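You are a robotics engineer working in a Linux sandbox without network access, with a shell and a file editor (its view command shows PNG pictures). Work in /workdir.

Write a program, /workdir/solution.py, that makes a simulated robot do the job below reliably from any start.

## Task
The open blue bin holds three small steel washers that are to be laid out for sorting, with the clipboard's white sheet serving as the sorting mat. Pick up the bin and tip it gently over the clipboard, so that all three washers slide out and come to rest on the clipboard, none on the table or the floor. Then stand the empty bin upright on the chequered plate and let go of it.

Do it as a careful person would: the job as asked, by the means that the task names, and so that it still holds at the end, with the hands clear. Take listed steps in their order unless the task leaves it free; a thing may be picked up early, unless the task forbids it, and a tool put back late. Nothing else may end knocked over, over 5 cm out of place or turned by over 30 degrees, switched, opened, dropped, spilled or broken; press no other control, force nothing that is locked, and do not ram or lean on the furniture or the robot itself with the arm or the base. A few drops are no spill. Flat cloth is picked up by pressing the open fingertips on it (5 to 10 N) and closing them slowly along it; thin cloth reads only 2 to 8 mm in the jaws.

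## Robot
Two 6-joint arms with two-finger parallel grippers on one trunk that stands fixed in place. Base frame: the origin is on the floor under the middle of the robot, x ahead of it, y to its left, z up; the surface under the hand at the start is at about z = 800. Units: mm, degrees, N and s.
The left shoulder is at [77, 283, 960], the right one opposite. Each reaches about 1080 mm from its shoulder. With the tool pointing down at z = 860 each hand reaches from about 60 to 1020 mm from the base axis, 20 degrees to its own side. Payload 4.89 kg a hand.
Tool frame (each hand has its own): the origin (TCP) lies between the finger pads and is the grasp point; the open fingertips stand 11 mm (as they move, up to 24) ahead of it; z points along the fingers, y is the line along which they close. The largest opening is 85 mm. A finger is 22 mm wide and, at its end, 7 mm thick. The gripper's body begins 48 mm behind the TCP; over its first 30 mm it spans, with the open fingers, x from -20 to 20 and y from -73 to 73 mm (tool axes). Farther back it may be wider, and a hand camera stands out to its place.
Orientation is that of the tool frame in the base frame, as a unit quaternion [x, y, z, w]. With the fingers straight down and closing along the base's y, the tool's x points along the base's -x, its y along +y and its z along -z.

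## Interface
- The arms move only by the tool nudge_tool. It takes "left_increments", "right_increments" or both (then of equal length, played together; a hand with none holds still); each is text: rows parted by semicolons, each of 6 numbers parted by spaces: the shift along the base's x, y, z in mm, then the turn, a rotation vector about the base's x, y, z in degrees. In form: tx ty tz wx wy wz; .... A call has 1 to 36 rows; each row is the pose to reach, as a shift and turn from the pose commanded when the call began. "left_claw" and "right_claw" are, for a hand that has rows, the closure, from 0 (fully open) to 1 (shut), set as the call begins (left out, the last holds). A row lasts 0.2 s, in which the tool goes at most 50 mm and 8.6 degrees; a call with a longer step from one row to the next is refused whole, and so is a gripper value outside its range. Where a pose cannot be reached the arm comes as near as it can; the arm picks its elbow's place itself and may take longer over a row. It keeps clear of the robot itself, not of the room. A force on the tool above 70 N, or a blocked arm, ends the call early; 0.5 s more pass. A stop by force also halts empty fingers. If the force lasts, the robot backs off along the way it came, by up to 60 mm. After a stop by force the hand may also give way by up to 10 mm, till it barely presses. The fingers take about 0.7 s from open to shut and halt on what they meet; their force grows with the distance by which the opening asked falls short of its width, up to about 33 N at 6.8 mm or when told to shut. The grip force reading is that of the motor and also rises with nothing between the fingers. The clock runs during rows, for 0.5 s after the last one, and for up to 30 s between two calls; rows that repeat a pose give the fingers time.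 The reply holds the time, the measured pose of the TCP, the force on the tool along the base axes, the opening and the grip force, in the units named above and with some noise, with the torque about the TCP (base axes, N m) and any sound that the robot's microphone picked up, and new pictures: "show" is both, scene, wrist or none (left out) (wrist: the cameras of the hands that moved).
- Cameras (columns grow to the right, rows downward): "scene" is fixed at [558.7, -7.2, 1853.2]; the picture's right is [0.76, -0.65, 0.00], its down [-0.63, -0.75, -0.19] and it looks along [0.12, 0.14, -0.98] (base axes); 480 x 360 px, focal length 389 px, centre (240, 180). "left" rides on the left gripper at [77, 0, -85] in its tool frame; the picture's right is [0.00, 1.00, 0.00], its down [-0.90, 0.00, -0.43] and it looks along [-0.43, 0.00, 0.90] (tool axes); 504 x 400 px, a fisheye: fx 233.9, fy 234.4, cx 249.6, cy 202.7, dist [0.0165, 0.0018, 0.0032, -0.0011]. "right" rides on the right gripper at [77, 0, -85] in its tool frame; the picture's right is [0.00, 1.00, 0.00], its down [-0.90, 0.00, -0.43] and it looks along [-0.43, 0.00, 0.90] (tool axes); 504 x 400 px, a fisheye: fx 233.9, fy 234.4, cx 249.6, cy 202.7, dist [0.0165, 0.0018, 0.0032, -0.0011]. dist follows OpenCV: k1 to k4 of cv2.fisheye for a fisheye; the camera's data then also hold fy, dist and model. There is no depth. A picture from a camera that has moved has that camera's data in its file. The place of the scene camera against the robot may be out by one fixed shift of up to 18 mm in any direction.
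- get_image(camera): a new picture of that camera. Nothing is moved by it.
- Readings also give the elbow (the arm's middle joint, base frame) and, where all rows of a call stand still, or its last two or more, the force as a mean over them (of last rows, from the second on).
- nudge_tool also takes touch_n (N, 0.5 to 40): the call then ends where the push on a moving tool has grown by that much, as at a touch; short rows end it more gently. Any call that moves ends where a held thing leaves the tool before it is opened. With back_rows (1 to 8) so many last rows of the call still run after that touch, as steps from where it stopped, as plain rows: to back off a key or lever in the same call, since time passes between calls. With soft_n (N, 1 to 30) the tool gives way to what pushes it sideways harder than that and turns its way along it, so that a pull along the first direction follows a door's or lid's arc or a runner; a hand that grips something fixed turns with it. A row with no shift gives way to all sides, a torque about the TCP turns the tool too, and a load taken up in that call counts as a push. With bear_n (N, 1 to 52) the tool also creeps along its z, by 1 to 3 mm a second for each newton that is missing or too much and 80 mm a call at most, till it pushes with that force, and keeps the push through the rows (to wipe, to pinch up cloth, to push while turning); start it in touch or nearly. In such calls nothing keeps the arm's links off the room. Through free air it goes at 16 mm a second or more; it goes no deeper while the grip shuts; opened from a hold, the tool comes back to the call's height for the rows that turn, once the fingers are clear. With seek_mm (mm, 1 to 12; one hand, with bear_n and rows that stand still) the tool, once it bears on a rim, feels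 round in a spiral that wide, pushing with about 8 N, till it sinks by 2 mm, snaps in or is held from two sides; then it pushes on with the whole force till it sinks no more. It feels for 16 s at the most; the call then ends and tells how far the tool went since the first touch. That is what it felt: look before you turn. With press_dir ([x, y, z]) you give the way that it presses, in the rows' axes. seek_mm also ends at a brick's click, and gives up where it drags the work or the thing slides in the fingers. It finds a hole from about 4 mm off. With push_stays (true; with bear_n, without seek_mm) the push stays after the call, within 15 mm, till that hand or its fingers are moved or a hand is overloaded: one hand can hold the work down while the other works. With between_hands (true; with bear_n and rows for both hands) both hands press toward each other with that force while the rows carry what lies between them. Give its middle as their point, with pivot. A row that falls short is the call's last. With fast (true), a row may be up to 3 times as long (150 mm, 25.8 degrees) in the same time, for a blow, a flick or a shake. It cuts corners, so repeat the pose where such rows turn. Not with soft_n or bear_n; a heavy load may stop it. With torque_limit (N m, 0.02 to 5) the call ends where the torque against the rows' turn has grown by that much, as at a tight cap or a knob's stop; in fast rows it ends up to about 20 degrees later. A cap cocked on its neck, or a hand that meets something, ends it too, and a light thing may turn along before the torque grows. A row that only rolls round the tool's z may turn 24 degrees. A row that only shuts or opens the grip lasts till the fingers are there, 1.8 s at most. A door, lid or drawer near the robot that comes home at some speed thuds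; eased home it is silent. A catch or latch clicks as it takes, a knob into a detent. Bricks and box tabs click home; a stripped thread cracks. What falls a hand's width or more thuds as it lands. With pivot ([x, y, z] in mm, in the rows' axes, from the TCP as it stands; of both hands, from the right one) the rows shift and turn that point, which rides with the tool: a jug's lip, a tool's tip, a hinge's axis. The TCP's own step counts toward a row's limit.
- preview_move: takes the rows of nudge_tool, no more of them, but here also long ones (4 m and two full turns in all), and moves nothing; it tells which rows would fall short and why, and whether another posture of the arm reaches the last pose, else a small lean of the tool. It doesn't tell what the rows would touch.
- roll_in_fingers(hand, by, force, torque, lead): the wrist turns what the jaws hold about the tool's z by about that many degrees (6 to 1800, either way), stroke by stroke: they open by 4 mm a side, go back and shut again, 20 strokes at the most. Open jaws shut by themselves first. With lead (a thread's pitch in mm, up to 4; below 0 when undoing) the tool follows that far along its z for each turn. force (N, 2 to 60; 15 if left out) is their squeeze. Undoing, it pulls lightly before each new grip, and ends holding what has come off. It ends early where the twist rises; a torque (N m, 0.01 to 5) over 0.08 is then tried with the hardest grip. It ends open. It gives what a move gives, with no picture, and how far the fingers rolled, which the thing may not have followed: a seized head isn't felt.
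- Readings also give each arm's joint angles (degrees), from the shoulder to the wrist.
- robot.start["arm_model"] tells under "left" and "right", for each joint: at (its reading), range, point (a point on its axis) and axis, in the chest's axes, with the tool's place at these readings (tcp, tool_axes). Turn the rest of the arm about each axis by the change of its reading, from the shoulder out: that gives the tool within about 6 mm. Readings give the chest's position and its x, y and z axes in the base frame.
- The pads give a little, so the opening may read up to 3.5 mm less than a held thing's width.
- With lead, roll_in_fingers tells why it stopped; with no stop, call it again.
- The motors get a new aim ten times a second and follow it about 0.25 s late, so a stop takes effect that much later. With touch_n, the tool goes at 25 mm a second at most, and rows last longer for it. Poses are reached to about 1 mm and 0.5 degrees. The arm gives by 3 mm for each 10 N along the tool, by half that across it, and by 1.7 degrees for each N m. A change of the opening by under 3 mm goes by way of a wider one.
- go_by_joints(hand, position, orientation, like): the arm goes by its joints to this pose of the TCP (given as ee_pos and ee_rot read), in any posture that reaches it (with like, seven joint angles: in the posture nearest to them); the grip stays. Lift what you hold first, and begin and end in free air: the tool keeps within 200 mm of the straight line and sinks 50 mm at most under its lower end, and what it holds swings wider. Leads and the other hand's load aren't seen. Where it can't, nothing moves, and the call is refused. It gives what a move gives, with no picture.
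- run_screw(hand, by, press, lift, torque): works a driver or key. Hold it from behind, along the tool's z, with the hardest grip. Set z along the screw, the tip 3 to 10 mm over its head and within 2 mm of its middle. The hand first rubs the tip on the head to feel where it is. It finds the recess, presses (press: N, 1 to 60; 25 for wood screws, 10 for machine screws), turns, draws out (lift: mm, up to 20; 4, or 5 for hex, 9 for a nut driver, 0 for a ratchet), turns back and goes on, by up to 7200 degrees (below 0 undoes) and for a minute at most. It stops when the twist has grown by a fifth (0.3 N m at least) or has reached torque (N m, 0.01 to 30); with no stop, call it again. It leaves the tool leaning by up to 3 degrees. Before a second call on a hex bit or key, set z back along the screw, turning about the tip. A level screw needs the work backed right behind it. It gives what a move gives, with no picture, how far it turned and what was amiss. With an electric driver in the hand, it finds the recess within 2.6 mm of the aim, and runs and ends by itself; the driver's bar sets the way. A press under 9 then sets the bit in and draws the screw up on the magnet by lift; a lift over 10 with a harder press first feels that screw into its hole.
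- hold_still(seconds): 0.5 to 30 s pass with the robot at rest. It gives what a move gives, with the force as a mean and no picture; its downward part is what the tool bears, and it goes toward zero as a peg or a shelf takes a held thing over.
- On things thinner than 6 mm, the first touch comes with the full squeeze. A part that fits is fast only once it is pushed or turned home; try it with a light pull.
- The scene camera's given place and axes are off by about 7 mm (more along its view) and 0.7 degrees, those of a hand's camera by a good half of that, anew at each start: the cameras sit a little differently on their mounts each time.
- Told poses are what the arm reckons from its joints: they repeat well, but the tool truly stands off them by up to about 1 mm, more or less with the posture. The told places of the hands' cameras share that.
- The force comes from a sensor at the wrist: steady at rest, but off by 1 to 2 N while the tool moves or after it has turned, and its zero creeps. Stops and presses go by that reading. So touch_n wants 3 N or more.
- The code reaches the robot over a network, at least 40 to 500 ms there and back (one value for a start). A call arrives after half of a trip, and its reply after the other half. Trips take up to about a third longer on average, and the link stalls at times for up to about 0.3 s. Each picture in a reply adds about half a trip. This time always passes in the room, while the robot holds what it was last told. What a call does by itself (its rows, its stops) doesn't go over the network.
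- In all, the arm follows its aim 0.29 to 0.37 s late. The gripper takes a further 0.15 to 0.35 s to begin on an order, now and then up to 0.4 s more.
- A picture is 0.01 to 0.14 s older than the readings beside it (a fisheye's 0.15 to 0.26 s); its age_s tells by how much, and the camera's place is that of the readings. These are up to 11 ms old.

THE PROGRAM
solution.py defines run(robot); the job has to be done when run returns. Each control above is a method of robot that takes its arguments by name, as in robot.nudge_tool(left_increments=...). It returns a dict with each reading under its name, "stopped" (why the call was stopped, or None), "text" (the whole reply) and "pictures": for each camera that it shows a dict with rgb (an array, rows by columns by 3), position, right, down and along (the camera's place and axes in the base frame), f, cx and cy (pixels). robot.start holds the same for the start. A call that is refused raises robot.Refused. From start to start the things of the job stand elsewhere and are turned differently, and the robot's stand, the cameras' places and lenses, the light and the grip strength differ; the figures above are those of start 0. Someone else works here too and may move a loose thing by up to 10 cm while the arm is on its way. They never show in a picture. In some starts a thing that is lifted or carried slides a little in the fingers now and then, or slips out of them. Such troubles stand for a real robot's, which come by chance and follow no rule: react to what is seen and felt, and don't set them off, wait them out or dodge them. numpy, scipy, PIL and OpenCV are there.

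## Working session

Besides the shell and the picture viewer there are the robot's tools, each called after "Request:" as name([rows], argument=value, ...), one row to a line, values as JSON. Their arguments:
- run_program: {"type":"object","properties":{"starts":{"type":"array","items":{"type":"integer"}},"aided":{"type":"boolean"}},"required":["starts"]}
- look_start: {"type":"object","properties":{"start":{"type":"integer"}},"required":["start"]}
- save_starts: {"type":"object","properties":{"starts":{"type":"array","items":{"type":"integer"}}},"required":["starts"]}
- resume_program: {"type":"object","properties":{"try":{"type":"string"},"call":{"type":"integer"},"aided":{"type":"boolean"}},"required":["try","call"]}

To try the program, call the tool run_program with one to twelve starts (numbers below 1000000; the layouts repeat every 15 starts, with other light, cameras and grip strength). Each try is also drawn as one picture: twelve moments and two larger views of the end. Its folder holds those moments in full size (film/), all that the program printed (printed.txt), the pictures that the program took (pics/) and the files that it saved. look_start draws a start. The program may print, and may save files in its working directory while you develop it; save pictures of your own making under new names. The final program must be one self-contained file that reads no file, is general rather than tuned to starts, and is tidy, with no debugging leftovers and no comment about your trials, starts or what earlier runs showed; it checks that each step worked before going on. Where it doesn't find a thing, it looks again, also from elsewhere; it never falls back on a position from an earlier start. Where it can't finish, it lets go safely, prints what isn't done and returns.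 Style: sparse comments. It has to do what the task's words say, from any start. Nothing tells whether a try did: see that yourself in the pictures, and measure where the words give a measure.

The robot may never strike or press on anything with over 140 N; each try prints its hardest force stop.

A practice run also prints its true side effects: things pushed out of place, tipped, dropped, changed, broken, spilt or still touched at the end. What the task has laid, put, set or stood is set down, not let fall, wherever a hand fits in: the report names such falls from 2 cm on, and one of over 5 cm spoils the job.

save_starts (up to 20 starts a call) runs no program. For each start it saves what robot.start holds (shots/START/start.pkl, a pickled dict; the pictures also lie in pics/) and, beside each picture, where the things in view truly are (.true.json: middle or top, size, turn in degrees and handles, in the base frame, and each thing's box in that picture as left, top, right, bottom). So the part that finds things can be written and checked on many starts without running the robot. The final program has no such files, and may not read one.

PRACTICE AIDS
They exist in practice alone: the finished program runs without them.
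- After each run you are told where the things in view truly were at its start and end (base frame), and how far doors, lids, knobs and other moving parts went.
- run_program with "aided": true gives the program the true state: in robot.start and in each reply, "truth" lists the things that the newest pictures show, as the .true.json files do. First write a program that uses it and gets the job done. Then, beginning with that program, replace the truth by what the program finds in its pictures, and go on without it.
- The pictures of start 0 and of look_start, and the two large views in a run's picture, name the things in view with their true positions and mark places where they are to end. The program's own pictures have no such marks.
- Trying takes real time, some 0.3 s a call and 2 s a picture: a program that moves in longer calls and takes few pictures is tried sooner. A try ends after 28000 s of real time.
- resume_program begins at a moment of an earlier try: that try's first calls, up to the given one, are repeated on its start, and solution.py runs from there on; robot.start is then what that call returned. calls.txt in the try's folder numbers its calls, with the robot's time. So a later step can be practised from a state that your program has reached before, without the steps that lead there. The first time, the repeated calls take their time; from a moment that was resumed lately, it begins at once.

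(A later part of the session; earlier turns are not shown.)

View /workdir/v/z.png

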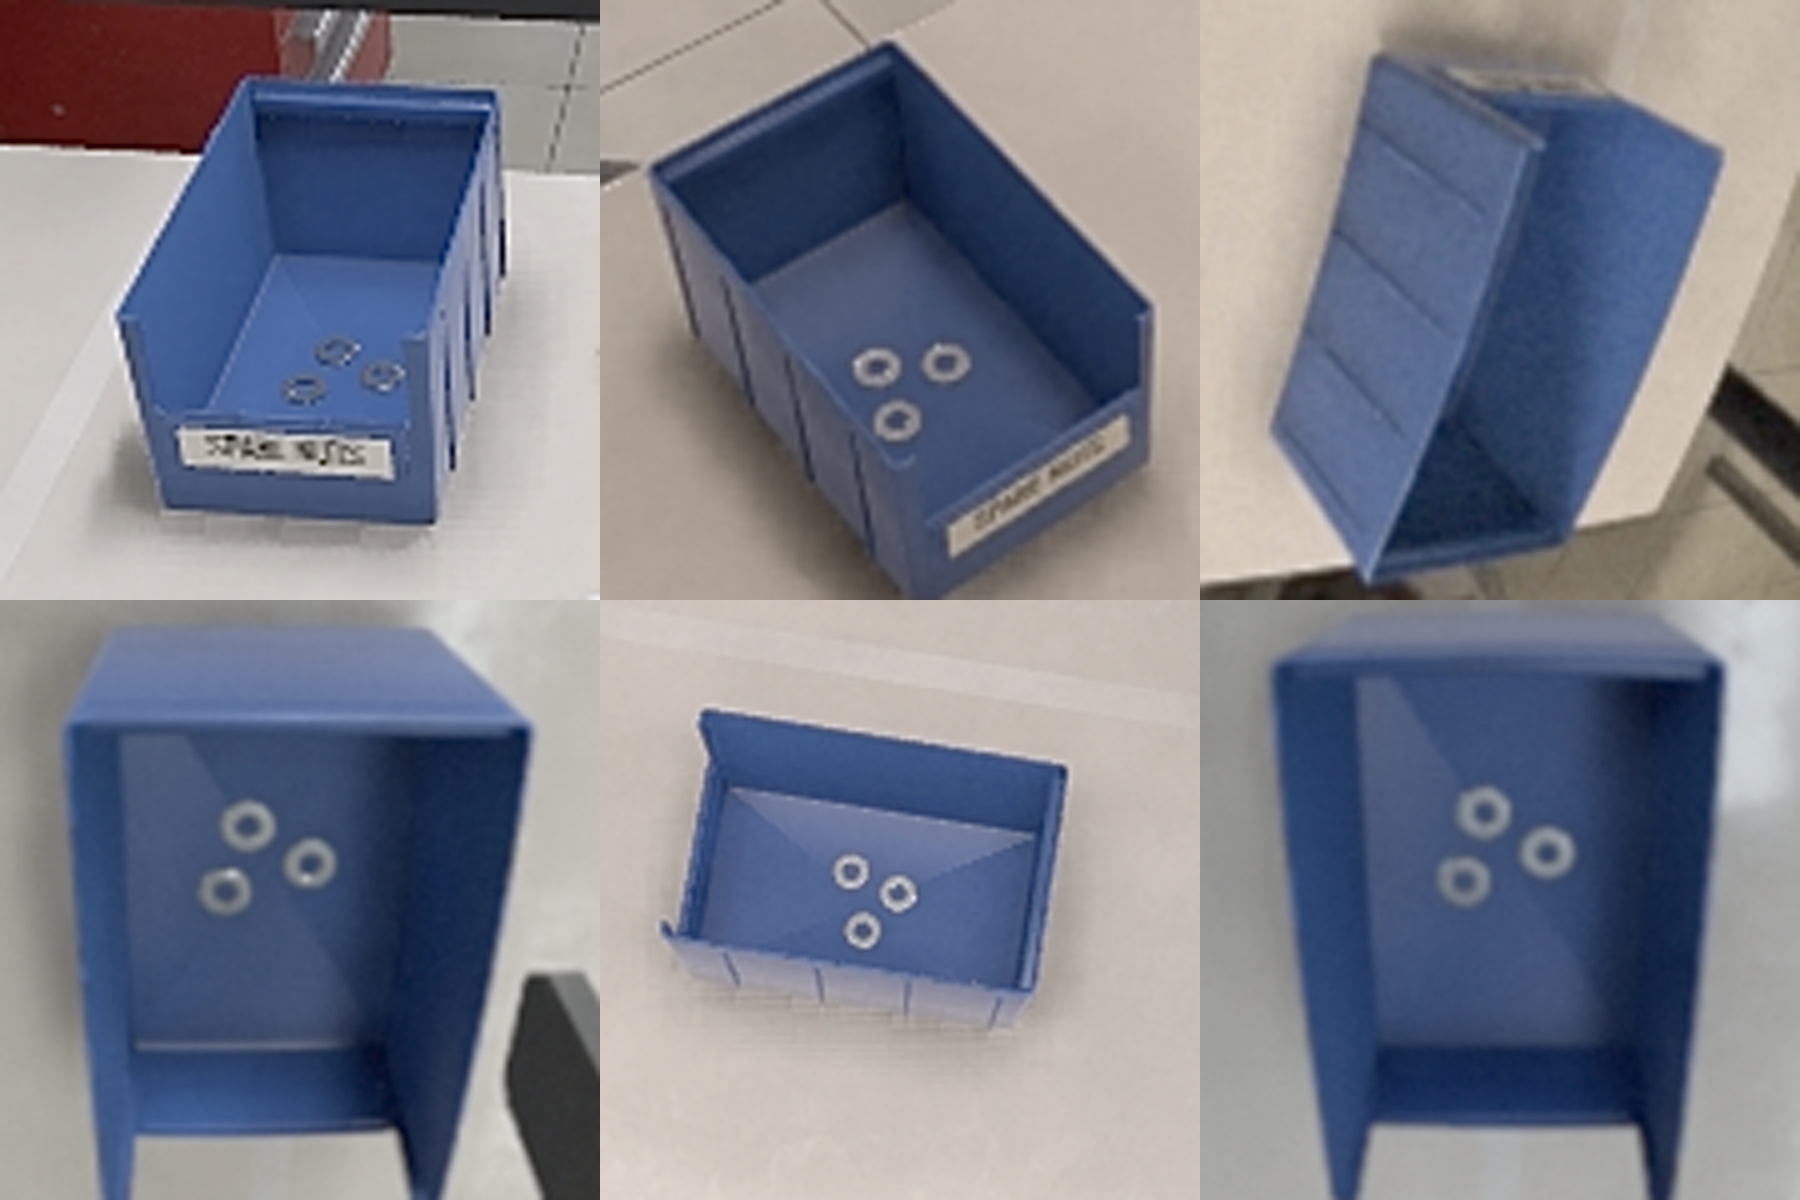

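```bash
cd /workdir; cat > kin0.py <<'E'
import pickle,numpy as np
from scipy.spatial.transform import Rotation as Ro
np.set_printoptions(precision=3,suppress=True,linewidth=150)
for st in [0,5,12]:
  s=pickle.load(open(f'shots/{st}/start.pkl','rb'))
  for h in ['left','right']:
    m=s['arm_model'][h]
    R=np.eye(3);t=np.zeros(3)
    print(st,h,m['at'])
    for i in range(7):
        p=np.array(m['point'][i]);a=np.array(m['axis'][i])
        print('  ',i,R@p+t,R@a)
        Ri=Ro.from_rotvec(a*np.radians(-m['at'][i])).as_matrix()
        t=t+R@(p-Ri@p);R=R@Ri
    print('  tcp',R@m['tcp']+t,(R@np.array(m['tool_axes']).T).T.ravel())
E
python3 kin0.py
```

```text
0 left [-7.19, 12.65, 0.0, 81.62, 94.19, 90.01, -7.18]
   0 [ 60. 420.   0.] [ 0.  0. -1.]
   1 [ 60.03  282.011   0.   ] [0. 1. 0.]
   2 [ 60.03  282.011   0.   ] [0. 0. 0.]
   3 [ 59.984 413.003 425.004] [ 0.  1. -0.]
   4 [ 60.021 412.991 817.063] [-0. -1.  0.]
   5 [ 60.026 285.991 817.063] [ 1. -0. -0.]
   6 [159.947 185.926 817.057] [0. 1. 0.]
  tcp [159.939  43.926 817.048] [-1.  0. -0.  0.  0. -1. -0. -1. -0.]
0 right [13.66, 4.02, 0.0, 87.32, 91.33, 89.97, 13.71]
   0 [  60. -420.    0.] [0. 0. 1.]
   1 [  59.991 -281.994    0.   ] [0. 1. 0.]
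   2 [  59.991 -281.994    0.   ] [0. 0. 0.]
   3 [  59.99  -413.036  425.046] [ 0.  1. -0.]
   4 [  60.04  -412.963  817.051] [-0. -1.  0.]
   5 [  60.031 -285.969  817.051] [-1.  0.  0.]
   6 [ 159.983 -185.994  816.999] [ 0.  1. -0.]
  tcp [160.037 -43.894 817.026] [-1.  0. -0. -0.  0.  1.  0.  1. -0.]
5 left [7.24, 5.04, 0.0, 82.2, 87.14, 90.0, 7.27]
   0 [ 60. 420.   0.] [ 0.  0. -1.]
   1 [ 59.992 281.999   0.   ] [-0.  1.  0.]
   2 [ 59.992 281.999   0.   ] [0. 0. 0.]
   3 [ 60.046 412.955 425.048] [-0.  1. -0.]
   4 [ 60.138 412.987 817.016] [ 0. -1.  0.]
   5 [ 60.145 285.976 817.016] [1. 0. 0.]
   6 [160.103 186.048 816.942] [-0.  1.  0.]
  tcp [160.147  43.947 816.966] [-1. -0.  0. -0.  0. -1.  0. -1. -0.]
5 right [3.5, 5.42, 0.0, 83.5, 88.94, 90.0, 3.52]
   0 [  60. -420.    0.] [0. 0. 1.]
   1 [  60.022 -282.044    0.   ] [-0.  1.  0.]
   2 [  60.022 -282.044    0.   ] [0. 0. 0.]
   3 [  59.958 -413.037  424.993] [-0.  1.  0.]
   4 [  59.966 -412.985  816.999] [ 0. -1.  0.]
   5 [  60.015 -286.051  816.999] [-1. -0. -0.]
   6 [ 160.046 -185.996  816.993] [-0.  1.  0.]
  tcp [159.968 -43.996 816.982] [-1. -0. -0. -0. -0.  1. -0.  1.  0.]
12 left [1.06, -1.62, 0.0, 89.71, 88.1, 90.0, 1.06]
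   0 [ 60. 420.   0.] [ 0.  0. -1.]
   1 [ 59.953 281.976   0.   ] [0. 1. 0.]
   2 [ 59.953 281.976  -0.   ] [0. 0. 0.]
   3 [ 60.042 412.977 424.967] [ 0.  1. -0.]
   4 [ 60.024 413.025 816.952] [-0. -1. -0.]
   5 [ 60.074 286.004 816.952] [ 1. -0.  0.]
   6 [160.071 185.984 817.   ] [0. 1. 0.]
  tcp [160.043  43.984 816.993] [-1.  0. -0.  0.  0. -1. -0. -1. -0.]
12 right [2.53, -6.66, 0.0, 88.76, 82.11, 89.95, 2.48]
   0 [  60. -420.    0.] [0. 0. 1.]
   1 [  59.993 -281.965    0.   ] [0. 1. 0.]
   2 [  59.993 -281.965    0.   ] [0. 0. 0.]
   3 [  60.045 -413.022  424.961] [ 0.  1. -0.]
   4 [  60.038 -413.045  816.961] [-0. -1. -0.]
   5 [  60.045 -286.022  816.961] [-1.  0.  0.]
   6 [ 160.041 -186.016  816.952] [ 0.  1. -0.]
  tcp [160.038 -43.916 816.921] [-1.  0.  0.  0.  0.  1.  0.  1. -0.]
```

Request:
look_start(start=12)

```text
time: 0.0
left_ee_pos: [537.5, 277.1, 1155.8]
left_ee_rot: [0.0, 1.0, 0.0, 0.0]
left_contact_force: [0.0, 0.0, 0.0]
left_ft_torque: [0.0, 0.0, 0.0]
left_finger_gap: 85.3
left_grip_force: 0.0
left_joint angles: [1.1, -1.6, 0.0, 89.7, 88.1, 90.0, 1.1]
left_elbow: [47.8, 412.9, 1384.9]
right_ee_pos: [492.5, -266.3, 1193.8]
right_ee_rot: [0.0, 1.0, 0.001, 0.0]
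right_contact_force: [0.0, 0.0, 0.0]
right_ft_torque: [0.0, 0.0, 0.0]
right_finger_gap: 85.3
right_grip_force: 0.0
right_joint angles: [2.5, -6.7, 0.0, 88.8, 82.1, 89.9, 2.5]
right_elbow: [10.1, -415.0, 1381.8]
chest position: [0.1, -0.1, 960.0]
chest axes: [[1.0, 0.0, 0.0], [0.0, 1.0, 0.0], [0.0, 0.0, 1.0]]
pictures: runs/002_start12/pics/000_scene.png, runs/002_start12/pics/000_right.png, runs/002_start12/pics/000_left.png
```

```bash
cd /workdir; cat > lib.py <<'E'
import numpy as np, cv2, json, pickle
from scipy.spatial.transform import Rotation as Ro
np.set_printoptions(precision=2,suppress=True,linewidth=170)
def rot(v): return Ro.from_rotvec(np.radians(v)).as_matrix()
def Rx(a): return rot([a,0,0])
def Ry(a): return rot([0,a,0])
def Rz(a): return rot([0,0,a])
def T(R=np.eye(3),p=(0,0,0)):
    M=np.eye(4);M[:3,:3]=R;M[:3,3]=p;return M
inv=np.linalg.inv
R0=np.array([[-1,0,0],[0,0,-1],[0,-1,0.]])
MI=np.diag([1,-1,1.])
def ik(hand,P,flip=False):
    R=P[:3,:3];p=P[:3,3]
    if hand=='right': R=MI@R@MI;p=MI@p
    W=p-242*R[:,2]-[60,420,960]
    r=np.hypot(W[0],W[1])
    q1=-np.degrees(np.arctan2(W[1],W[0])+np.arcsin(min(1,134/r)))
    M=Rz(q1)@R@R0.T
    q6=np.degrees(np.arccos(np.clip(M[1,1],-1,1)));s=1
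    if flip:q6=-q6;s=-1
    ph=np.degrees(np.arctan2(s*M[0,1],s*M[2,1]));q7=np.degrees(np.arctan2(s*M[1,0],-s*M[1,2]))
    w=Rz(q1)@W-100*Ry(ph)[:,0]
    d=np.hypot(w[0],w[2])
    c=(d*d-425**2-392**2)/(2*425*392)
    q4=np.degrees(np.arccos(np.clip(c,-1,1)))
    q2=np.degrees(np.arctan2(w[0],w[2])-np.arctan2(392*np.sin(np.radians(q4)),425+392*np.cos(np.radians(q4))))
    q5=(q2+q4-ph+76)%360-76
    return np.array([q1,q2,q4,q5,q6,q7,d])
def pose(r,h): return T(Ro.from_quat(r[h+'_ee_rot']).as_matrix(),r[h+'_ee_pos'])
def interp(A,B,n):
    w=Ro.from_matrix(B[:3,:3]@A[:3,:3].T).as_rotvec()
    return [T(Ro.from_rotvec(w*t).as_matrix()@A[:3,:3],A[:3,3]+t*(B[:3,3]-A[:3,3])) for t in np.arange(1,n+1)/n]
def line(A,B,mm=40,deg=7):
    n=int(np.ceil(max(1,np.linalg.norm(B[:3,3]-A[:3,3])/mm,np.degrees(Ro.from_matrix(B[:3,:3]@A[:3,:3].T).magnitude())/deg)))
    return interp(A,B,n)
class Bot:
    def __init__(s,robot): s.robot=robot;s.r=robot.start
    def pose(s,h): return pose(s.r,h)
    def path(s,h,Ps,show=None,**k):
        for i in range(0,len(Ps),36):
            A=s.pose(h)
            rows=';'.join(' '.join('%.2f'%v for v in np.r_[P[:3,3]-A[:3,3],np.degrees(Ro.from_matrix(P[:3,:3]@A[:3,:3].T).as_rotvec())]) for P in Ps[i:i+36])
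            kw={h+'_increments':rows}
            if 'claw' in k: kw[h+'_claw']=k['claw']
            kw.update({a:b for a,b in k.items() if a!='claw'})
            if show and i+36>=len(Ps): kw['show']=show
            s.r=s.robot.nudge_tool(**kw)
            if s.r['stopped']: print('STOP',s.r['stopped']);break
        return s.r
    def go(s,h,P,mm=40,deg=7,**k): return s.path(h,line(s.pose(h),P,mm,deg),**k)
    def joints(s,h,P):
        q=ik(h,P)
        s.r=s.robot.go_by_joints(hand=h,position=list(map(float,P[:3,3])),orientation=list(map(float,Ro.from_matrix(P[:3,:3]).as_quat())),like=[float(v) for v in [q[0],q[1],0,q[2],q[3],q[4],q[5]]])
        return s.r
    def rep(s,h,tag=''):
        r=s.r
        print(tag,r['time'],r[h+'_ee_pos'],'F',r[h+'_contact_force'],'Tq',r[h+'_ft_torque'],'gap',r[h+'_finger_gap'],r[h+'_grip_force'],r[h+'_joint angles'])
def things(r,n):
    t=r['truth']
    if isinstance(t,dict): t=t['things']
    return [x for x in t if n in x['name']]
def grasp(side,l,depth,a,cam=1):
    z=np.array([np.sin(np.radians(a)),0,-np.cos(np.radians(a))])
    x=cam*np.array([np.cos(np.radians(a)),0,np.sin(np.radians(a))])
    return T(np.c_[x,np.cross(z,x),z],[l,side*72,125-depth])
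def lookat(eye,at,up):
    al=np.array(at,float)-eye;al/=np.linalg.norm(al)
    rt=np.cross(al,up);rt/=np.linalg.norm(rt);dn=np.cross(al,rt)
    C=T(np.c_[rt,dn,al],eye)
    Ct=T(np.c_[[0,1,0],[-.903,0,-.4296],[-.4296,0,.903]],[77,0,-85])
    P=C@inv(Ct);P[:3,:3]=Ro.from_matrix(P[:3,:3]).as_matrix()
    return P
E
python3 -c "
from lib import *
s=pickle.load(open('shots/0/start.pkl','rb'))
for h in ['left','right']: print(ik(h,pose(s,h)),s[h+'_joint angles'])
B=T(Rz(0),[730,-119,800])
for side in [1,-1]:
  G=grasp(side,-20,15,45)
  print(side,ik('left',B@G),ik('right',B@G))
  for yaw in [0,-30,-60,-90,30,60,90]:
    print(' yaw',yaw)
    for th in [0,60,90,120]:
      P=T(Rz(yaw),[579,144,815])@T(Ry(th))@T(p=[-117,0,-125*(th>90)])
      print('   ',ik('left',P@G),ik('right',P@G))
"

```

```text
[ -7.17  12.67  81.62  94.18  90.01  -7.17 618.73] [-7.2, 12.7, 0.0, 81.6, 94.2, 90.0, -7.2]
[ 13.67   4.02  87.34  91.35  90.    13.79 591.41] [13.7, 4.0, 0.0, 87.3, 91.3, 90.0, 13.7]
1 [  32.72   42.03   89.32  171.42  112.47 -155.56  581.58] [  25.16   36.38  100.93  179.46  107.5  -161.63  520.7 ]
 yaw 0
    [  16.88    3.67  151.99  199.4   101.84 -167.89  200.3 ] [  60.12   37.79   90.76  155.04  127.81 -129.1   574.35]
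    [   6.48   21.25   84.73   91.08   88.33 -173.74  604.05] [  37.51   69.86    0.     57.86   80.93 -143.44  822.36]
    [   4.96   55.91   34.76   45.77   86.49 -176.49  779.77] [  30.95   76.32    0.     35.7    68.68 -157.02  964.75]
    [   4.91   72.34   16.     13.39   85.25 -178.72  809.06] [  30.71   81.99    0.      9.3    60.44 -171.26  999.71]
 yaw -30
    [-15.41  -0.47 152.54 187.14  59.77 144.35 196.56] [ 60.46  54.3   52.17 106.   135.   -89.34 733.94]
    [ 10.91  26.85  76.76  89.4   94.86 161.51 640.78] [  33.63   58.02   24.77   76.01   76.59 -117.17  798.01]
    [ 15.1   73.62   0.    29.6  100.48 169.34 824.73] [  23.07   75.66    0.     44.66   55.58 -136.74  866.26]
    [ 15.24  80.58   0.     6.07 104.25 176.1  856.2 ] [  22.67   81.35    0.     15.19   39.82 -161.25  898.76]
 yaw -60
    [-21.83   7.38 132.42 147.89  45.58 101.47 330.95] [ 55.79  78.5    0.    54.99 129.54 -55.65 883.12]
    [ 15.88  29.46  73.63  92.2  100.38 136.87 654.36] [ 30.39  47.47  46.19  93.77  75.   -89.59 751.63]
    [ 24.94  68.55  11.02  40.26 113.97 153.61 813.23] [  16.7    48.2    56.23   91.48   46.52 -108.48  720.76]
    [ 25.25  80.56   0.     8.62 123.41 169.82 846.31] [  16.13   55.5    53.91   67.6    20.32 -133.65  728.4 ]
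 yaw -90
    [-16.2   22.48 103.39 110.29  47.23  67.67 507.09] [ 48.57  78.51   0.    41.65 117.9  -31.97 984.67]
    [ 20.61  28.62  76.36  99.59 104.02 111.27 642.55] [ 28.58  38.38  63.92 109.6   76.86 -60.57 693.37]
    [ 33.81  50.17  48.7   69.78 125.98 133.45 744.44] [ 13.78  31.41  93.21 138.02  46.63 -70.88 561.79]
    [ 34.29  62.45  36.72  34.6  142.94 159.22 775.49] [ 13.07  47.95  93.22 181.33  19.79 -48.11 561.77]
 yaw 30
    [  41.24   10.    132.99  160.82  132.03 -115.66  327.22] [  50.46   26.74  115.95  185.83  104.31 -165.22  434.17]
    [   3.54   13.86   95.26   96.53   81.78 -147.37  551.12] [  41.32   69.44    0.     54.72   87.09 -169.06  819.45]
    [  -4.83   38.59   66.49   62.93   72.5  -161.62  683.52] [  39.26   76.56    0.     31.94   83.46 -173.42 1004.15]
    [  -5.1    50.29   59.36   36.11   66.01 -173.15  710.01] [  39.19   82.24    0.      7.43   81.12 -177.6  1039.02]
 yaw 60
    [ 46.04  22.31 103.69 110.55 132.81 -67.87 505.42] [ 30.43  19.59 127.72 188.33  69.58 158.14 361.14]
    [   3.24    6.41  105.77  105.3    76.64 -117.57  493.71] [ 44.35  54.32  29.91  69.75  94.   164.86 789.38]
    [ -13.3    20.7    96.29   82.55   59.03 -143.11  545.69] [ 47.25  76.27   0.    31.98  98.98 170.91 981.22]
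    [ -13.88   32.32   92.2    55.65   45.87 -164.93  567.  ] [  47.35   82.07    0.      7.42  102.21  176.68 1016.17]
 yaw 90
    [ 42.08  39.8   70.31  76.28 121.66 -38.07 668.26] [ 14.71  18.86 119.   152.11  46.85 110.37 415.63]
    [  6.6    1.38 113.61 116.75  75.1  -83.17 448.17] [ 45.88  43.23  50.93  83.27 100.38 136.87 737.77]
    [ -18.1     2.02  124.26  109.02   47.77 -114.81  383.03] [ 54.07  75.42   0.    36.42 114.52 152.87 897.82]
    [ -19.14   13.79  124.26   87.31   24.14 -143.28  383.04] [ 54.35  81.45   0.     9.7  124.26 169.49 932.95]
-1 [  41.97   53.58   65.55  155.77  118.22 -147.54  687.15] [  10.94   29.93  114.1   188.51   97.71 -172.22  445.21]
 yaw 0
    [  39.56   14.24  135.    186.88  116.76 -149.71  314.12] [  52.3    25.24  114.81  171.49  124.02 -137.54  441.  ]
    [  18.75   29.31   73.     88.08   85.23 -161.85  657.03] [  29.1    41.72   52.97   81.51   82.77 -151.74  731.41]
    [  14.67   73.6     0.     29.55   79.68 -169.51  823.83] [  23.39   74.91    0.     32.37   73.7  -163.    886.56]
    [  14.54   80.56    0.      6.03   75.97 -176.16  854.63] [  23.19   81.25    0.      7.51   67.65 -173.67  919.4 ]
 yaw -30
    [ 12.3    2.33 153.45 199.4   77.59 167.29 190.3 ] [ 60.56  35.36  86.94 121.74 135.   -89.2  593.35]
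    [ 22.97  26.26  77.47  88.84  91.82 173.21 637.62] [  28.51   32.49   69.62   94.14   77.25 -122.38  671.04]
    [ 24.54  73.5    0.    28.63  93.86 176.13 822.74] [  16.92   50.66   46.65   62.98   58.9  -142.9   750.36]
    [ 24.59  80.54   0.     5.6   95.23 178.6  853.59] [  16.5    63.41   34.39   29.08   45.52 -164.74  780.54]
 yaw -60
    [-17.49  -9.46 150.37 153.14  46.35 107.42 211.3 ] [ 60.09  58.12  38.25  69.74 127.72 -50.66 771.98]
    [ 25.65  20.37  86.6   94.5   98.4  146.57 595.02] [ 30.48  26.14  81.59 107.86  75.   -89.5  618.89]
    [ 33.47  52.88  41.02  52.08 108.41 160.56 765.3 ] [  13.79   28.77   88.97  102.15   47.24 -112.35  583.31]
    [ 33.73  67.44  25.99  20.07 115.31 172.72 796.1 ] [  13.1    37.22   87.12   77.01   22.45 -139.58  592.48]
 yaw -90
    [-21.51   4.64 125.57 110.07  48.86  60.87 374.81] [ 55.    77.41   0.    38.09 113.92 -26.34 915.44]
    [ 25.84  13.07  97.85 104.26 103.47 116.63 537.36] [ 34.85  24.07  86.98 119.75  77.74 -54.21 593.19]
    [ 40.45  35.57  73.51  76.11 122.56 140.32 654.89] [ 17.65  18.07 115.46 150.39  47.64 -65.77 437.12]
    [ 40.95  46.83  66.38  45.44 136.85 163.39 683.96] [ 16.78  40.   114.94 202.07  22.36 -40.64 440.24]
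 yaw 30
    [  46.08   24.58  109.72  147.82  133.34 -109.32  471.04] [  33.08   20.87  126.91  192.74   92.17 -177.82  366.29]
    [  13.83   28.81   74.62   92.49   79.68 -137.16  650.14] [  31.6    52.56   33.06   70.63   89.59 -178.46  783.3 ]
    [   4.54   53.85   39.67   54.04   66.37 -154.05  768.61] [  31.3    76.1     0.     31.11   89.08 -179.08  973.65]
    [   4.21   68.39   24.18   20.52   57.1  -170.02  798.91] [  31.29   81.99    0.      7.     88.76 -179.67 1007.93]
 yaw 60
    [ 42.83  37.74  79.31 104.53 133.59 -72.15 629.36] [ 15.91  22.98 120.12 178.79  60.53 145.59 408.77]
    [   8.98   25.07   81.68  101.26   76.02 -111.7   618.46] [ 35.19  65.8    7.62  59.76  96.23 155.94 815.2 ]
    [  -5.22   36.89   71.98   78.9    54.72 -134.96  661.32] [  39.61   76.64    0.     33.5   104.26  165.28 1002.17]
    [  -5.76   47.5    65.39   47.52   38.39 -160.23  687.79] [  39.77   82.25    0.      8.19  109.51  174.55 1038.04]
 yaw 90
    [ 35.38  54.55  44.3   68.77 125.2  -44.87 756.81] [ 11.4   31.95  96.52 139.65  46.12 105.92 544.48]
    [  5.04  19.16  91.98 112.49  75.06 -84.79 568.14] [ 39.12  70.13   0.    60.53 101.58 130.1  821.06]
    [ -13.6    20.47  102.29  109.53   46.58 -108.89  513.18] [ 47.57  76.71   0.    40.28 118.5  147.12 967.98]
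    [ -14.39   29.31  102.01   88.48   20.67 -134.74  514.72] [  47.87   82.12    0.     11.98  130.38  166.83 1004.78]
```

```bash
cd /workdir; cat > exp1.py <<'E'
def run(robot):
    b=Bot(robot)
    t=things(b.r,'parts bin')[0];B=T(Rz(t['yaw']-90),[*t['centre'][:2],800])
    c=things(b.r,'clipboard')[0]
    # close looks
    for eye,at,up in [([60,0,260],[-90,0,90],[0,0,1]),([-80,0,250],[100,0,50],[0,0,1])]:
        P=B@lookat(np.array(eye,float),at,[-1,0,0])
        if eye[0]>0: P=B@T(Ry(25),[30,0,230])@T(np.diag([-1,1,-1.]))
        else: P=B@T(Ry(0),[-30,0,170])@T(np.diag([-1,1,-1.]))
        print(ik('right',P)); b.go('right',P,show='wrist')
    P=T(Rz(70)@Ry(-15),[560,-330,1100])@T(np.diag([-1,1,-1.]))
    b.go('right',T(p=[0,0,100])@b.pose('right'))
    b.go('right',P,show='wrist');b.rep('right')
    G=grasp(1,-10,14,45)
    b.joints('left',T(p=[0,0,100])@B@G);b.rep('left')
    b.go('left',T(p=[0,0,60])@B@G,claw=0.5,show='wrist')
    b.go('left',B@G,mm=15,show='wrist');b.rep('left')
    b.path('left',[B@G]*5,claw=1,show='both');b.rep('left','grip')
    b.path('left',line(B@G,T(p=[0,0,50])@B@G,10)+[T(p=[0,0,50])@B@G]*3,show='both');b.rep('left','lift')
    print(things(b.r,'parts bin'))
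    def pour(th,yaw=45):
        R=Rz(yaw)@Ry(th)
        pts=np.array([[117.5,0,0],[117.5,0,125]])@R.T
        lip=R@[117.5,0,65]
        return T(R,np.r_[np.array(c['centre'][:2])-lip[:2],(835 if th<80 else 820)-pts[:,2].min()])
    b.go('left',T(p=[0,0,20])@pour(0)@G,mm=25,deg=5,show='both');b.rep('left','over')
    b.go('right',T(Rz(90)@Ry(-20),[600,-130,1000])@T(np.diag([-1,1,-1.])),show='wrist');b.rep('right')
    last=0
    for th in [15,25,35,45,60,90,100,105,110,115,120,125]:
        b.path('left',[pour(a)@G for a in np.arange(last+2.5,th+.1,2.5)]+[pour(th)@G]*3,show='both');last=th
        b.rep('left',th)
        b.r=robot.get_image(camera='right') if False else b.r
        robot.get_image(camera='right')
        Bn=pour(th)
        print('   want',(Bn@[0,0,62.5,1])[:3],[(x['centre'],x['yaw'],x['tilt']) for x in things(b.r,'parts bin')])
        print('   w',[((inv(Bn)@[*x['centre'],1])[:3].round(),x['centre'],x['tilt']) for x in things(b.r,'washer')])
    b.path('left',[T(p=[0,0,20])@pour(a)@G for a in np.arange(last,-1,-5)],show='both');b.rep('left','back')
    print(b.r['truth'])
E
cat lib.py exp1.py > solution.py
```

```text
(no output)
```

Request:
run_program(starts=[0], aided=true)

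```text
start 0: the program ran to its end; ended at 58 s after 36 calls; force stops 0; side effects: parts bin blue is still touched; picture: runs/003_start0/film.png
truly, at the start (base frame, mm): parts bin middle [730.0, -119.0, 862.0], turned 90.0 degrees; clipboard middle [579.0, 144.0, 809.0], turned 5.0 degrees; washer middle [745.0, -139.0, 805.0], turned -90.0 degrees; washer middle [730.0, -99.0, 805.0], turned -90.0 degrees; washer middle [710.0, -129.0, 805.0], turned -90.0 degrees; chequered calibration plate middle [960.0, 193.0, 810.0], turned 49.0 degrees
truly, at the end (base frame, mm): parts bin middle [496.0, 61.0, 915.0], turned 135.0 degrees; clipboard middle [579.0, 144.0, 809.0], turned 5.0 degrees; washer middle [622.0, 139.0, 806.0], turned -61.0 degrees; washer middle [590.0, 173.0, 806.0], turned -30.0 degrees; washer middle [616.0, 167.0, 806.0], turned -22.0 degrees; chequered calibration plate middle [960.0, 193.0, 810.0], turned 49.0 degrees
 944.8] F [3.5, 6.5, -2.8] Tq [-0.03, 0.19, 0.27] gap 3.2 29.1 [-10.5, 38.5, 0.0, 75.4, 53.3, 59.1, -164.1]
   want [605.76 170.76 951.79] [([605.0, 169.0, 953.0], 133.0, 110)]
   w [(array([141., -34., 102.]), [622.0, 139.0, 806.0], 180), (array([140.,  13., 103.]), [590.0, 173.0, 806.0], 180), (array([135., -10., 117.]), [616.0, 167.0, 806.0], 180)]
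115 48.4 [595.7, 262.1, 941.5] F [2.8, 6.1, -2.7] Tq [0.07, 0.1, 0.32] gap 3.2 28.9 [-11.3, 42.3, 0.0, 71.7, 47.4, 58.7, -167.2]
   want [612.51 177.51 952.9 ] [([611.0, 176.0, 954.0], 133.0, 115)]
   w [(array([142., -34., 106.]), [622.0, 139.0, 806.0], 180), (array([141.,  13., 107.]), [590.0, 173.0, 806.0], 180), (array([135., -10., 120.]), [616.0, 167.0, 806.0], 180)]
120 50.3 [601.2, 268.1, 937.3] F [2.8, 6.1, -3.1] Tq [0.1, 0.14, 0.33] gap 3.2 28.5 [-12.0, 45.8, 0.0, 68.2, 42.1, 58.4, -170.5]
   want [619.01 184.01 953.01] [([618.0, 183.0, 954.0], 133.0, 119)]
   w [(array([142., -34., 110.]), [622.0, 139.0, 806.0], 180), (array([141.,  13., 111.]), [590.0, 173.0, 806.0], 180), (array([134., -10., 124.]), [616.0, 167.0, 806.0], 180)]
125 52.1 [606.6, 273.5, 932.4] F [2.0, 5.6, -2.6] Tq [0.22, 0.05, 0.36] gap 3.2 28.7 [-12.5, 50.1, 0.0, 64.1, 35.8, 58.2, -173.7]
   want [625.21 190.21 952.1 ] [([625.0, 190.0, 953.0], 134.0, 125)]
   w [(array([142., -34., 115.]), [622.0, 139.0, 806.0], 180), (array([141.,  13., 116.]), [590.0, 173.0, 806.0], 180), (array([133., -10., 128.]), [616.0, 167.0, 806.0], 180)]
back 58.2 [437.8, 104.9, 966.3] F [5.2, 7.2, -2.9] Tq [-0.67, 0.68, -0.13] gap 3.2 28.9 [44.0, 10.6, 0.0, 117.3, 128.9, 134.7, -91.3]
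[{'name': 'parts bin', 'centre': [496.0, 61.0, 916.0], 'size': [150.0, 235.0, 125.0], 'yaw': 135.0, 'tilt': 2, 'foot_top_z': [851.0, 981.0], 'handles': [[577.0, 143.0, 918.0]]}, {'name': 'clipboard', 'centre': [579.0, 144.0, 809.0], 'size': [200.0, 280.0, 18.0], 'yaw': 5.0, 'tilt': 0, 'foot_top_z': [800.0, 818.0]}, {'name': 'washer', 'centre': [622.0, 139.0, 806.0], 'size': [24.0, 24.0, 3.0], 'yaw': -61.0, 'tilt': 180, 'foot_top_z': [805.0, 807.0]}, {'name': 'washer', 'centre': [590.0, 173.0, 806.0], 'size': [24.0, 24.0, 3.0], 'yaw': -30.0, 'tilt': 180, 'foot_top_z': [805.0, 807.0]}, {'name': 'washer', 'centre': [616.0, 167.0, 806.0], 'size': [24.0, 24.0, 3.0], 'yaw': -22.0, 'tilt': 180, 'foot_top_z': [805.0, 807.0]}, {'name': 'chequered calibration plate', 'centre': [960.0, 193.0, 810.0], 'size': [244.0, 184.0, 20.0], 'yaw': 49.0, 'tilt': 0, 'foot_top_z': [800.0, 820.0]}]
```

```bash
cd /workdir; cut -c1-250 runs/003_start0/printed.txt | head -42; ls runs/003_start0 runs/003_start0/pics | grep -v json | tr '\n' ' '
```

```text
[ 11.57  66.35   0.    41.79  85.14  10.51 824.67]
[ 14.27  31.    75.65 106.65  90.    14.27 645.65]
 8.1 [560.0, -330.0, 1100.8] F [0.9, -0.4, -1.9] Tq [0.18, 0.12, 0.02] gap 85.3 0.1 [-12.5, -3.8, 0.0, 101.7, 100.0, 75.0, -82.3]
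 11.9 [720.1, -47.6, 1010.8] F [4.3, 7.5, -0.1] Tq [-0.82, 0.33, -0.75] gap 85.3 0.2 [32.3, 35.1, 0.0, 84.1, 159.6, 112.3, -156.0]
 15.3 [719.6, -46.8, 910.9] F [4.4, 6.6, 0.4] Tq [-0.75, 0.38, -0.64] gap 43.2 0.1 [32.3, 42.7, 0.0, 87.9, 171.0, 112.2, -155.9]
grip 17.0 [720.0, -46.5, 910.6] F [4.1, 7.0, 0.2] Tq [-0.99, 0.35, -0.63] gap 3.2 28.0 [32.1, 42.6, 0.0, 88.1, 171.0, 111.6, -155.5]
lift 19.3 [720.0, -48.0, 961.7] F [4.2, 6.6, -3.3] Tq [-0.49, 0.35, -0.65] gap 3.2 29.2 [32.4, 38.6, 0.0, 86.1, 164.7, 112.4, -156.5]
[{'name': 'parts bin', 'centre': [730.0, -119.0, 910.0], 'size': [150.0, 235.0, 125.0], 'yaw': 90.0, 'tilt': 3, 'foot_top_z': [845.0, 976.0], 'handles': [[844.0, -119.0, 913.0]]}]
over 22.7 [437.8, 105.3, 965.1] F [5.3, 7.2, -3.1] Tq [-0.68, 0.67, -0.1] gap 3.2 28.6 [44.1, 10.9, 0.0, 117.2, 128.6, 134.9, -91.0]
 24.6 [599.5, -129.9, 999.1] F [0.6, -0.3, -2.3] Tq [0.21, 0.07, 0.01] gap 85.3 0.1 [7.8, 13.6, 0.0, 99.0, 115.7, 70.5, -81.8]
15 27.2 [449.5, 115.9, 975.4] F [5.0, 7.5, -3.1] Tq [-0.81, 0.72, -0.12] gap 3.2 28.6 [36.5, 5.8, 0.0, 116.3, 127.3, 119.9, -99.8]
   want [498.29  63.29 925.78] [([498.0, 63.0, 924.0], 135.0, 15)]
   w [(array([ 16., -19.,   3.]), [512.0, 50.0, 864.0], 15), (array([ 1., 21.,  4.]), [474.0, 68.0, 869.0], 15), (array([-18., -10.,   3.]), [482.0, 33.0, 873.0], 15)]
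25 29.4 [459.8, 127.1, 990.2] F [4.7, 7.6, -2.9] Tq [-0.87, 0.7, -0.1] gap 2.9 29.0 [30.0, 3.0, 0.0, 113.7, 121.8, 109.3, -105.6]
   want [502.95  67.95 941.3 ] [([502.0, 68.0, 940.0], 135.0, 25)]
   w [(array([100., -25.,   3.]), [567.0, 97.0, 845.0], 25), (array([100.,  13.,   4.]), [540.0, 124.0, 846.0], 25), (array([87., -6.,  3.]), [545.0, 102.0, 851.0], 25)]
35 31.6 [472.8, 140.1, 998.9] F [4.5, 7.4, -3.3] Tq [-0.86, 0.69, -0.07] gap 2.9 29.4 [23.1, 1.7, 0.0, 111.5, 117.2, 99.1, -112.2]
   want [509.93  74.93 953.59] [([509.0, 74.0, 952.0], 134.0, 35)]
   w [(array([100., -26.,   2.]), [562.0, 90.0, 847.0], 35), (array([100.,  13.,   4.]), [535.0, 118.0, 848.0], 35), (array([87., -7.,  3.]), [541.0, 96.0, 855.0], 35)]
45 33.9 [487.7, 154.4, 1003.1] F [4.5, 7.8, -2.7] Tq [-0.9, 0.65, 0.01] gap 2.9 28.9 [16.3, 2.5, 0.0, 108.3, 110.8, 89.8, -119.0]
   want [519.    84.   962.28] [([518.0, 83.0, 960.0], 134.0, 45)]
   w [(array([100., -27.,   2.]), [558.0, 85.0, 849.0], 45), (array([99., 13.,  3.]), [530.0, 113.0, 850.0], 45), (array([87., -6.,  3.]), [537.0, 93.0, 859.0], 45)]
60 36.5 [511.4, 177.8, 1001.1] F [4.4, 7.3, -2.7] Tq [-0.71, 0.57, 0.09] gap 2.9 28.3 [7.3, 6.5, 0.0, 103.1, 100.4, 78.3, -128.3]
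   want [535.93 100.93 968.01] [([535.0, 100.0, 967.0], 134.0, 60)]
   w [(array([101., -28.,   3.]), [555.0, 81.0, 851.0], 60), (array([101.,  13.,   5.]), [527.0, 110.0, 852.0], 60), (array([87., -7.,  4.]), [536.0, 91.0, 863.0], 60)]
90 40.6 [560.3, 227.5, 947.1] F [4.3, 6.9, -3.3] Tq [-0.37, 0.41, 0.2] gap 3.2 28.9 [-5.7, 24.9, 0.0, 90.2, 77.0, 63.7, -150.5]
   want [577.23 142.23 937.5 ] [([575.0, 141.0, 937.0], 133.0, 90)]
   w [(array([100., -29.,   2.]), [555.0, 79.0, 837.0], 91), (array([100.,  18.,   4.]), [523.0, 114.0, 837.0], 91), (array([100.,  -6.,   3.]), [539.0, 96.0, 837.0], 91)]
100 42.9 [576.0, 242.1, 948.2] F [3.2, 7.1, -2.9] Tq [-0.25, 0.23, 0.32] gap 3.2 28.7 [-8.4, 31.1, 0.0, 83.1, 65.5, 60.9, -156.8]
   want [591.69 156.69 946.57] [([591.0, 155.0, 947.0], 133.0, 100)]
   w [(array([137., -34.,  96.]), [622.0, 139.0, 806.0], 180), (array([137.,  13.,  97.]), [590.0, 173.0, 806.0], 180), (array([112.,  -8.,  20.]), [554.0, 108.0, 844.0], 169)]
105 44.7 [582.4, 250.3, 946.8] F [3.3, 6.6, -2.6] Tq [-0.1, 0.18, 0.29] gap 3.2 28.3 [-9.8, 34.5, 0.0, 79.8, 59.7, 59.7, -160.3]
   want [598.8  163.8  949.67] [([598.0, 164.0, 950.0], 134.0, 105)]
   w [(array([139., -34.,  99.]), [622.0, 139.0, 806.0], 180), (array([139.,  13., 100.]), [590.0, 173.0, 806.0], 180), (array([110.,  -7.,  21.]), [555.0, 110.0, 854.0], 164)]
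110 46.6 [589.5, 256.0, 944.8] F [3.5, 6.5, -2.8] Tq [-0.03, 0.19, 0.27] gap 3.2 29.1 [-10.5, 38.5, 0.0, 75.4, 53.3, 59.1, -164.1]
   want [605.76 170.76 951.79] [([605.0, 169.0, 953.0], 133.0, 110)]
   w [(array([141., -34., 102.]), [622.0, 139.0, 806.0], 180), (array([140.,  13., 103.]), [590.0, 173.0, 806.0], 180), (array([135., -10., 117.]), [616.0, 167.0, 806.0], 180)]
115 48.4 [595.7, 262.1, 941.5] F [2.8, 6.1, -2.7] Tq [0.07, 0.1, 0.32] gap 3.2 28.9 [-11.3, 42.3, 0.0, 71.7, 47.4, 58.7, -167.2]
   want [612.51 177.51 952.9 ] [([611.0, 176.0, 954.0], 133.0, 115)]
   w [(array([142., -34., 106.]), [622.0, 139.0, 806.0], 180), (array([141.,  13., 107.]), [590.0, 173.0, 806.0], 180), (array([135., -10., 120.]), [616.0, 167.0, 806.0], 180)]
120 50.3 [601.2, 268.1, 937.3] F [2.8, 6.1, -3.1] Tq [0.1, 0.14, 0.33] gap 3.2 28.5 [-12.0, 45.8, 0.0, 68.2, 42.1, 58.4, -170.5]
   want [619.01 184.01 953.01] [([618.0, 183.0, 954.0], 133.0, 119)]
runs/003_start0: calls.txt film film.png pics printed.txt solution.py  runs/003_start0/pics: 000_left.png 000_right.png 000_scene.png 001_right.png 002_right.png 005_right.png 008_left.png 009_left.png 010_left.png 010_scene.png 011_left.png 011_scene.png 012_left.png 012_scene.png 013_right.png 014_left.png 014_scene.png 015_right.png 016_left.png 016_scene.png 017_right.png 018_left.png 018_scene.png 019_right.png 020_left.png 020_scene.png 021_right.png 022_left.png 022_scene.png 023_right.png 024_left.png 024_scene.png 025_right.png 026_left.png 026_scene.png 027_right.png 028_left.png 028_scene.png 029_right.png 030_left.png 030_scene.png 031_right.png 032_left.png 032_scene.png 033_right.png 034_left.png 034_scene.png 035_right.png 036_left.png 036_scene.png 037_right.png 038_left.png 038_scene.png 
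```

View /workdir/runs/003_start0/film.png

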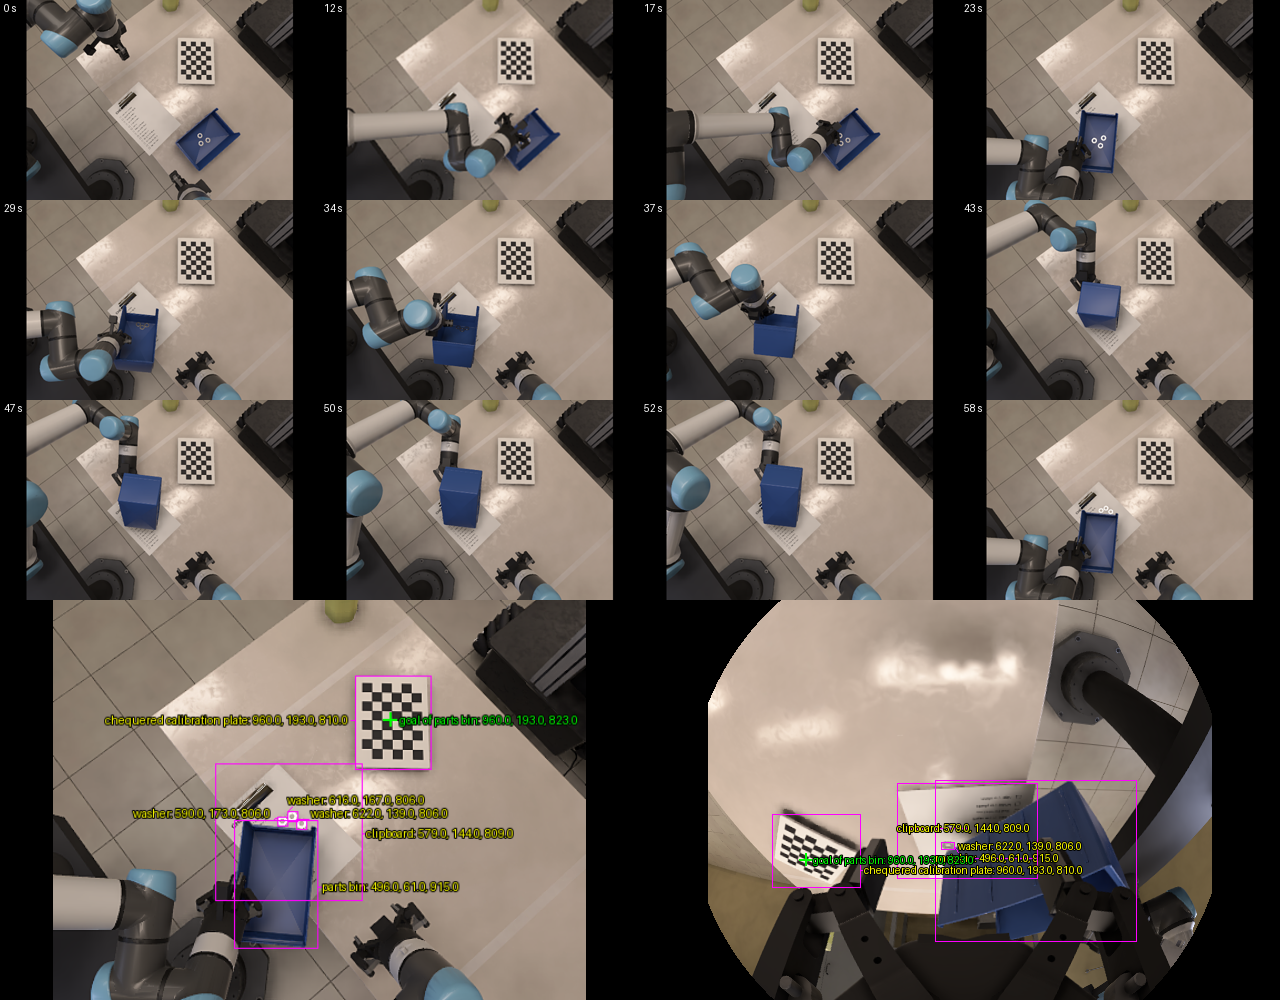

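```bash
cd /workdir; cat > mont.py <<'E'
import sys,cv2,numpy as np,os
def mont(fs,out,cols=3,k=1):
    ims=[]
    for f in fs:
        im=cv2.imread(f) if isinstance(f,str) else f
        if k!=1: im=cv2.resize(im,None,fx=k,fy=k,interpolation=cv2.INTER_CUBIC if k>1 else cv2.INTER_AREA)
        if isinstance(f,str): cv2.putText(im,os.path.basename(f)[:-4],(3,15),0,.5,(0,255,255),1)
        ims.append(im)
    H=max(i.shape[0] for i in ims);W=max(i.shape[1] for i in ims)
    rows=-(-len(ims)//cols)
    M=np.zeros((rows*H,cols*W,3),'uint8')
    for n,i in enumerate(ims): M[n//cols*H:n//cols*H+i.shape[0],n%cols*W:n%cols*W+i.shape[1]]=i
    cv2.imwrite(out,M)
if __name__=='__main__':
    d=sys.argv[1]
    mont([f'{d}/pics/{n}.png' for n in sys.argv[4:]],'v/m.png',int(sys.argv[2]),float(sys.argv[3]))
E
python3 mont.py runs/003_start0 4 1 001_right 002_right 008_left 009_left 011_left 012_left 016_left 024_left 026_left 030_left 034_left 038_left
```

```text
(no output)
```

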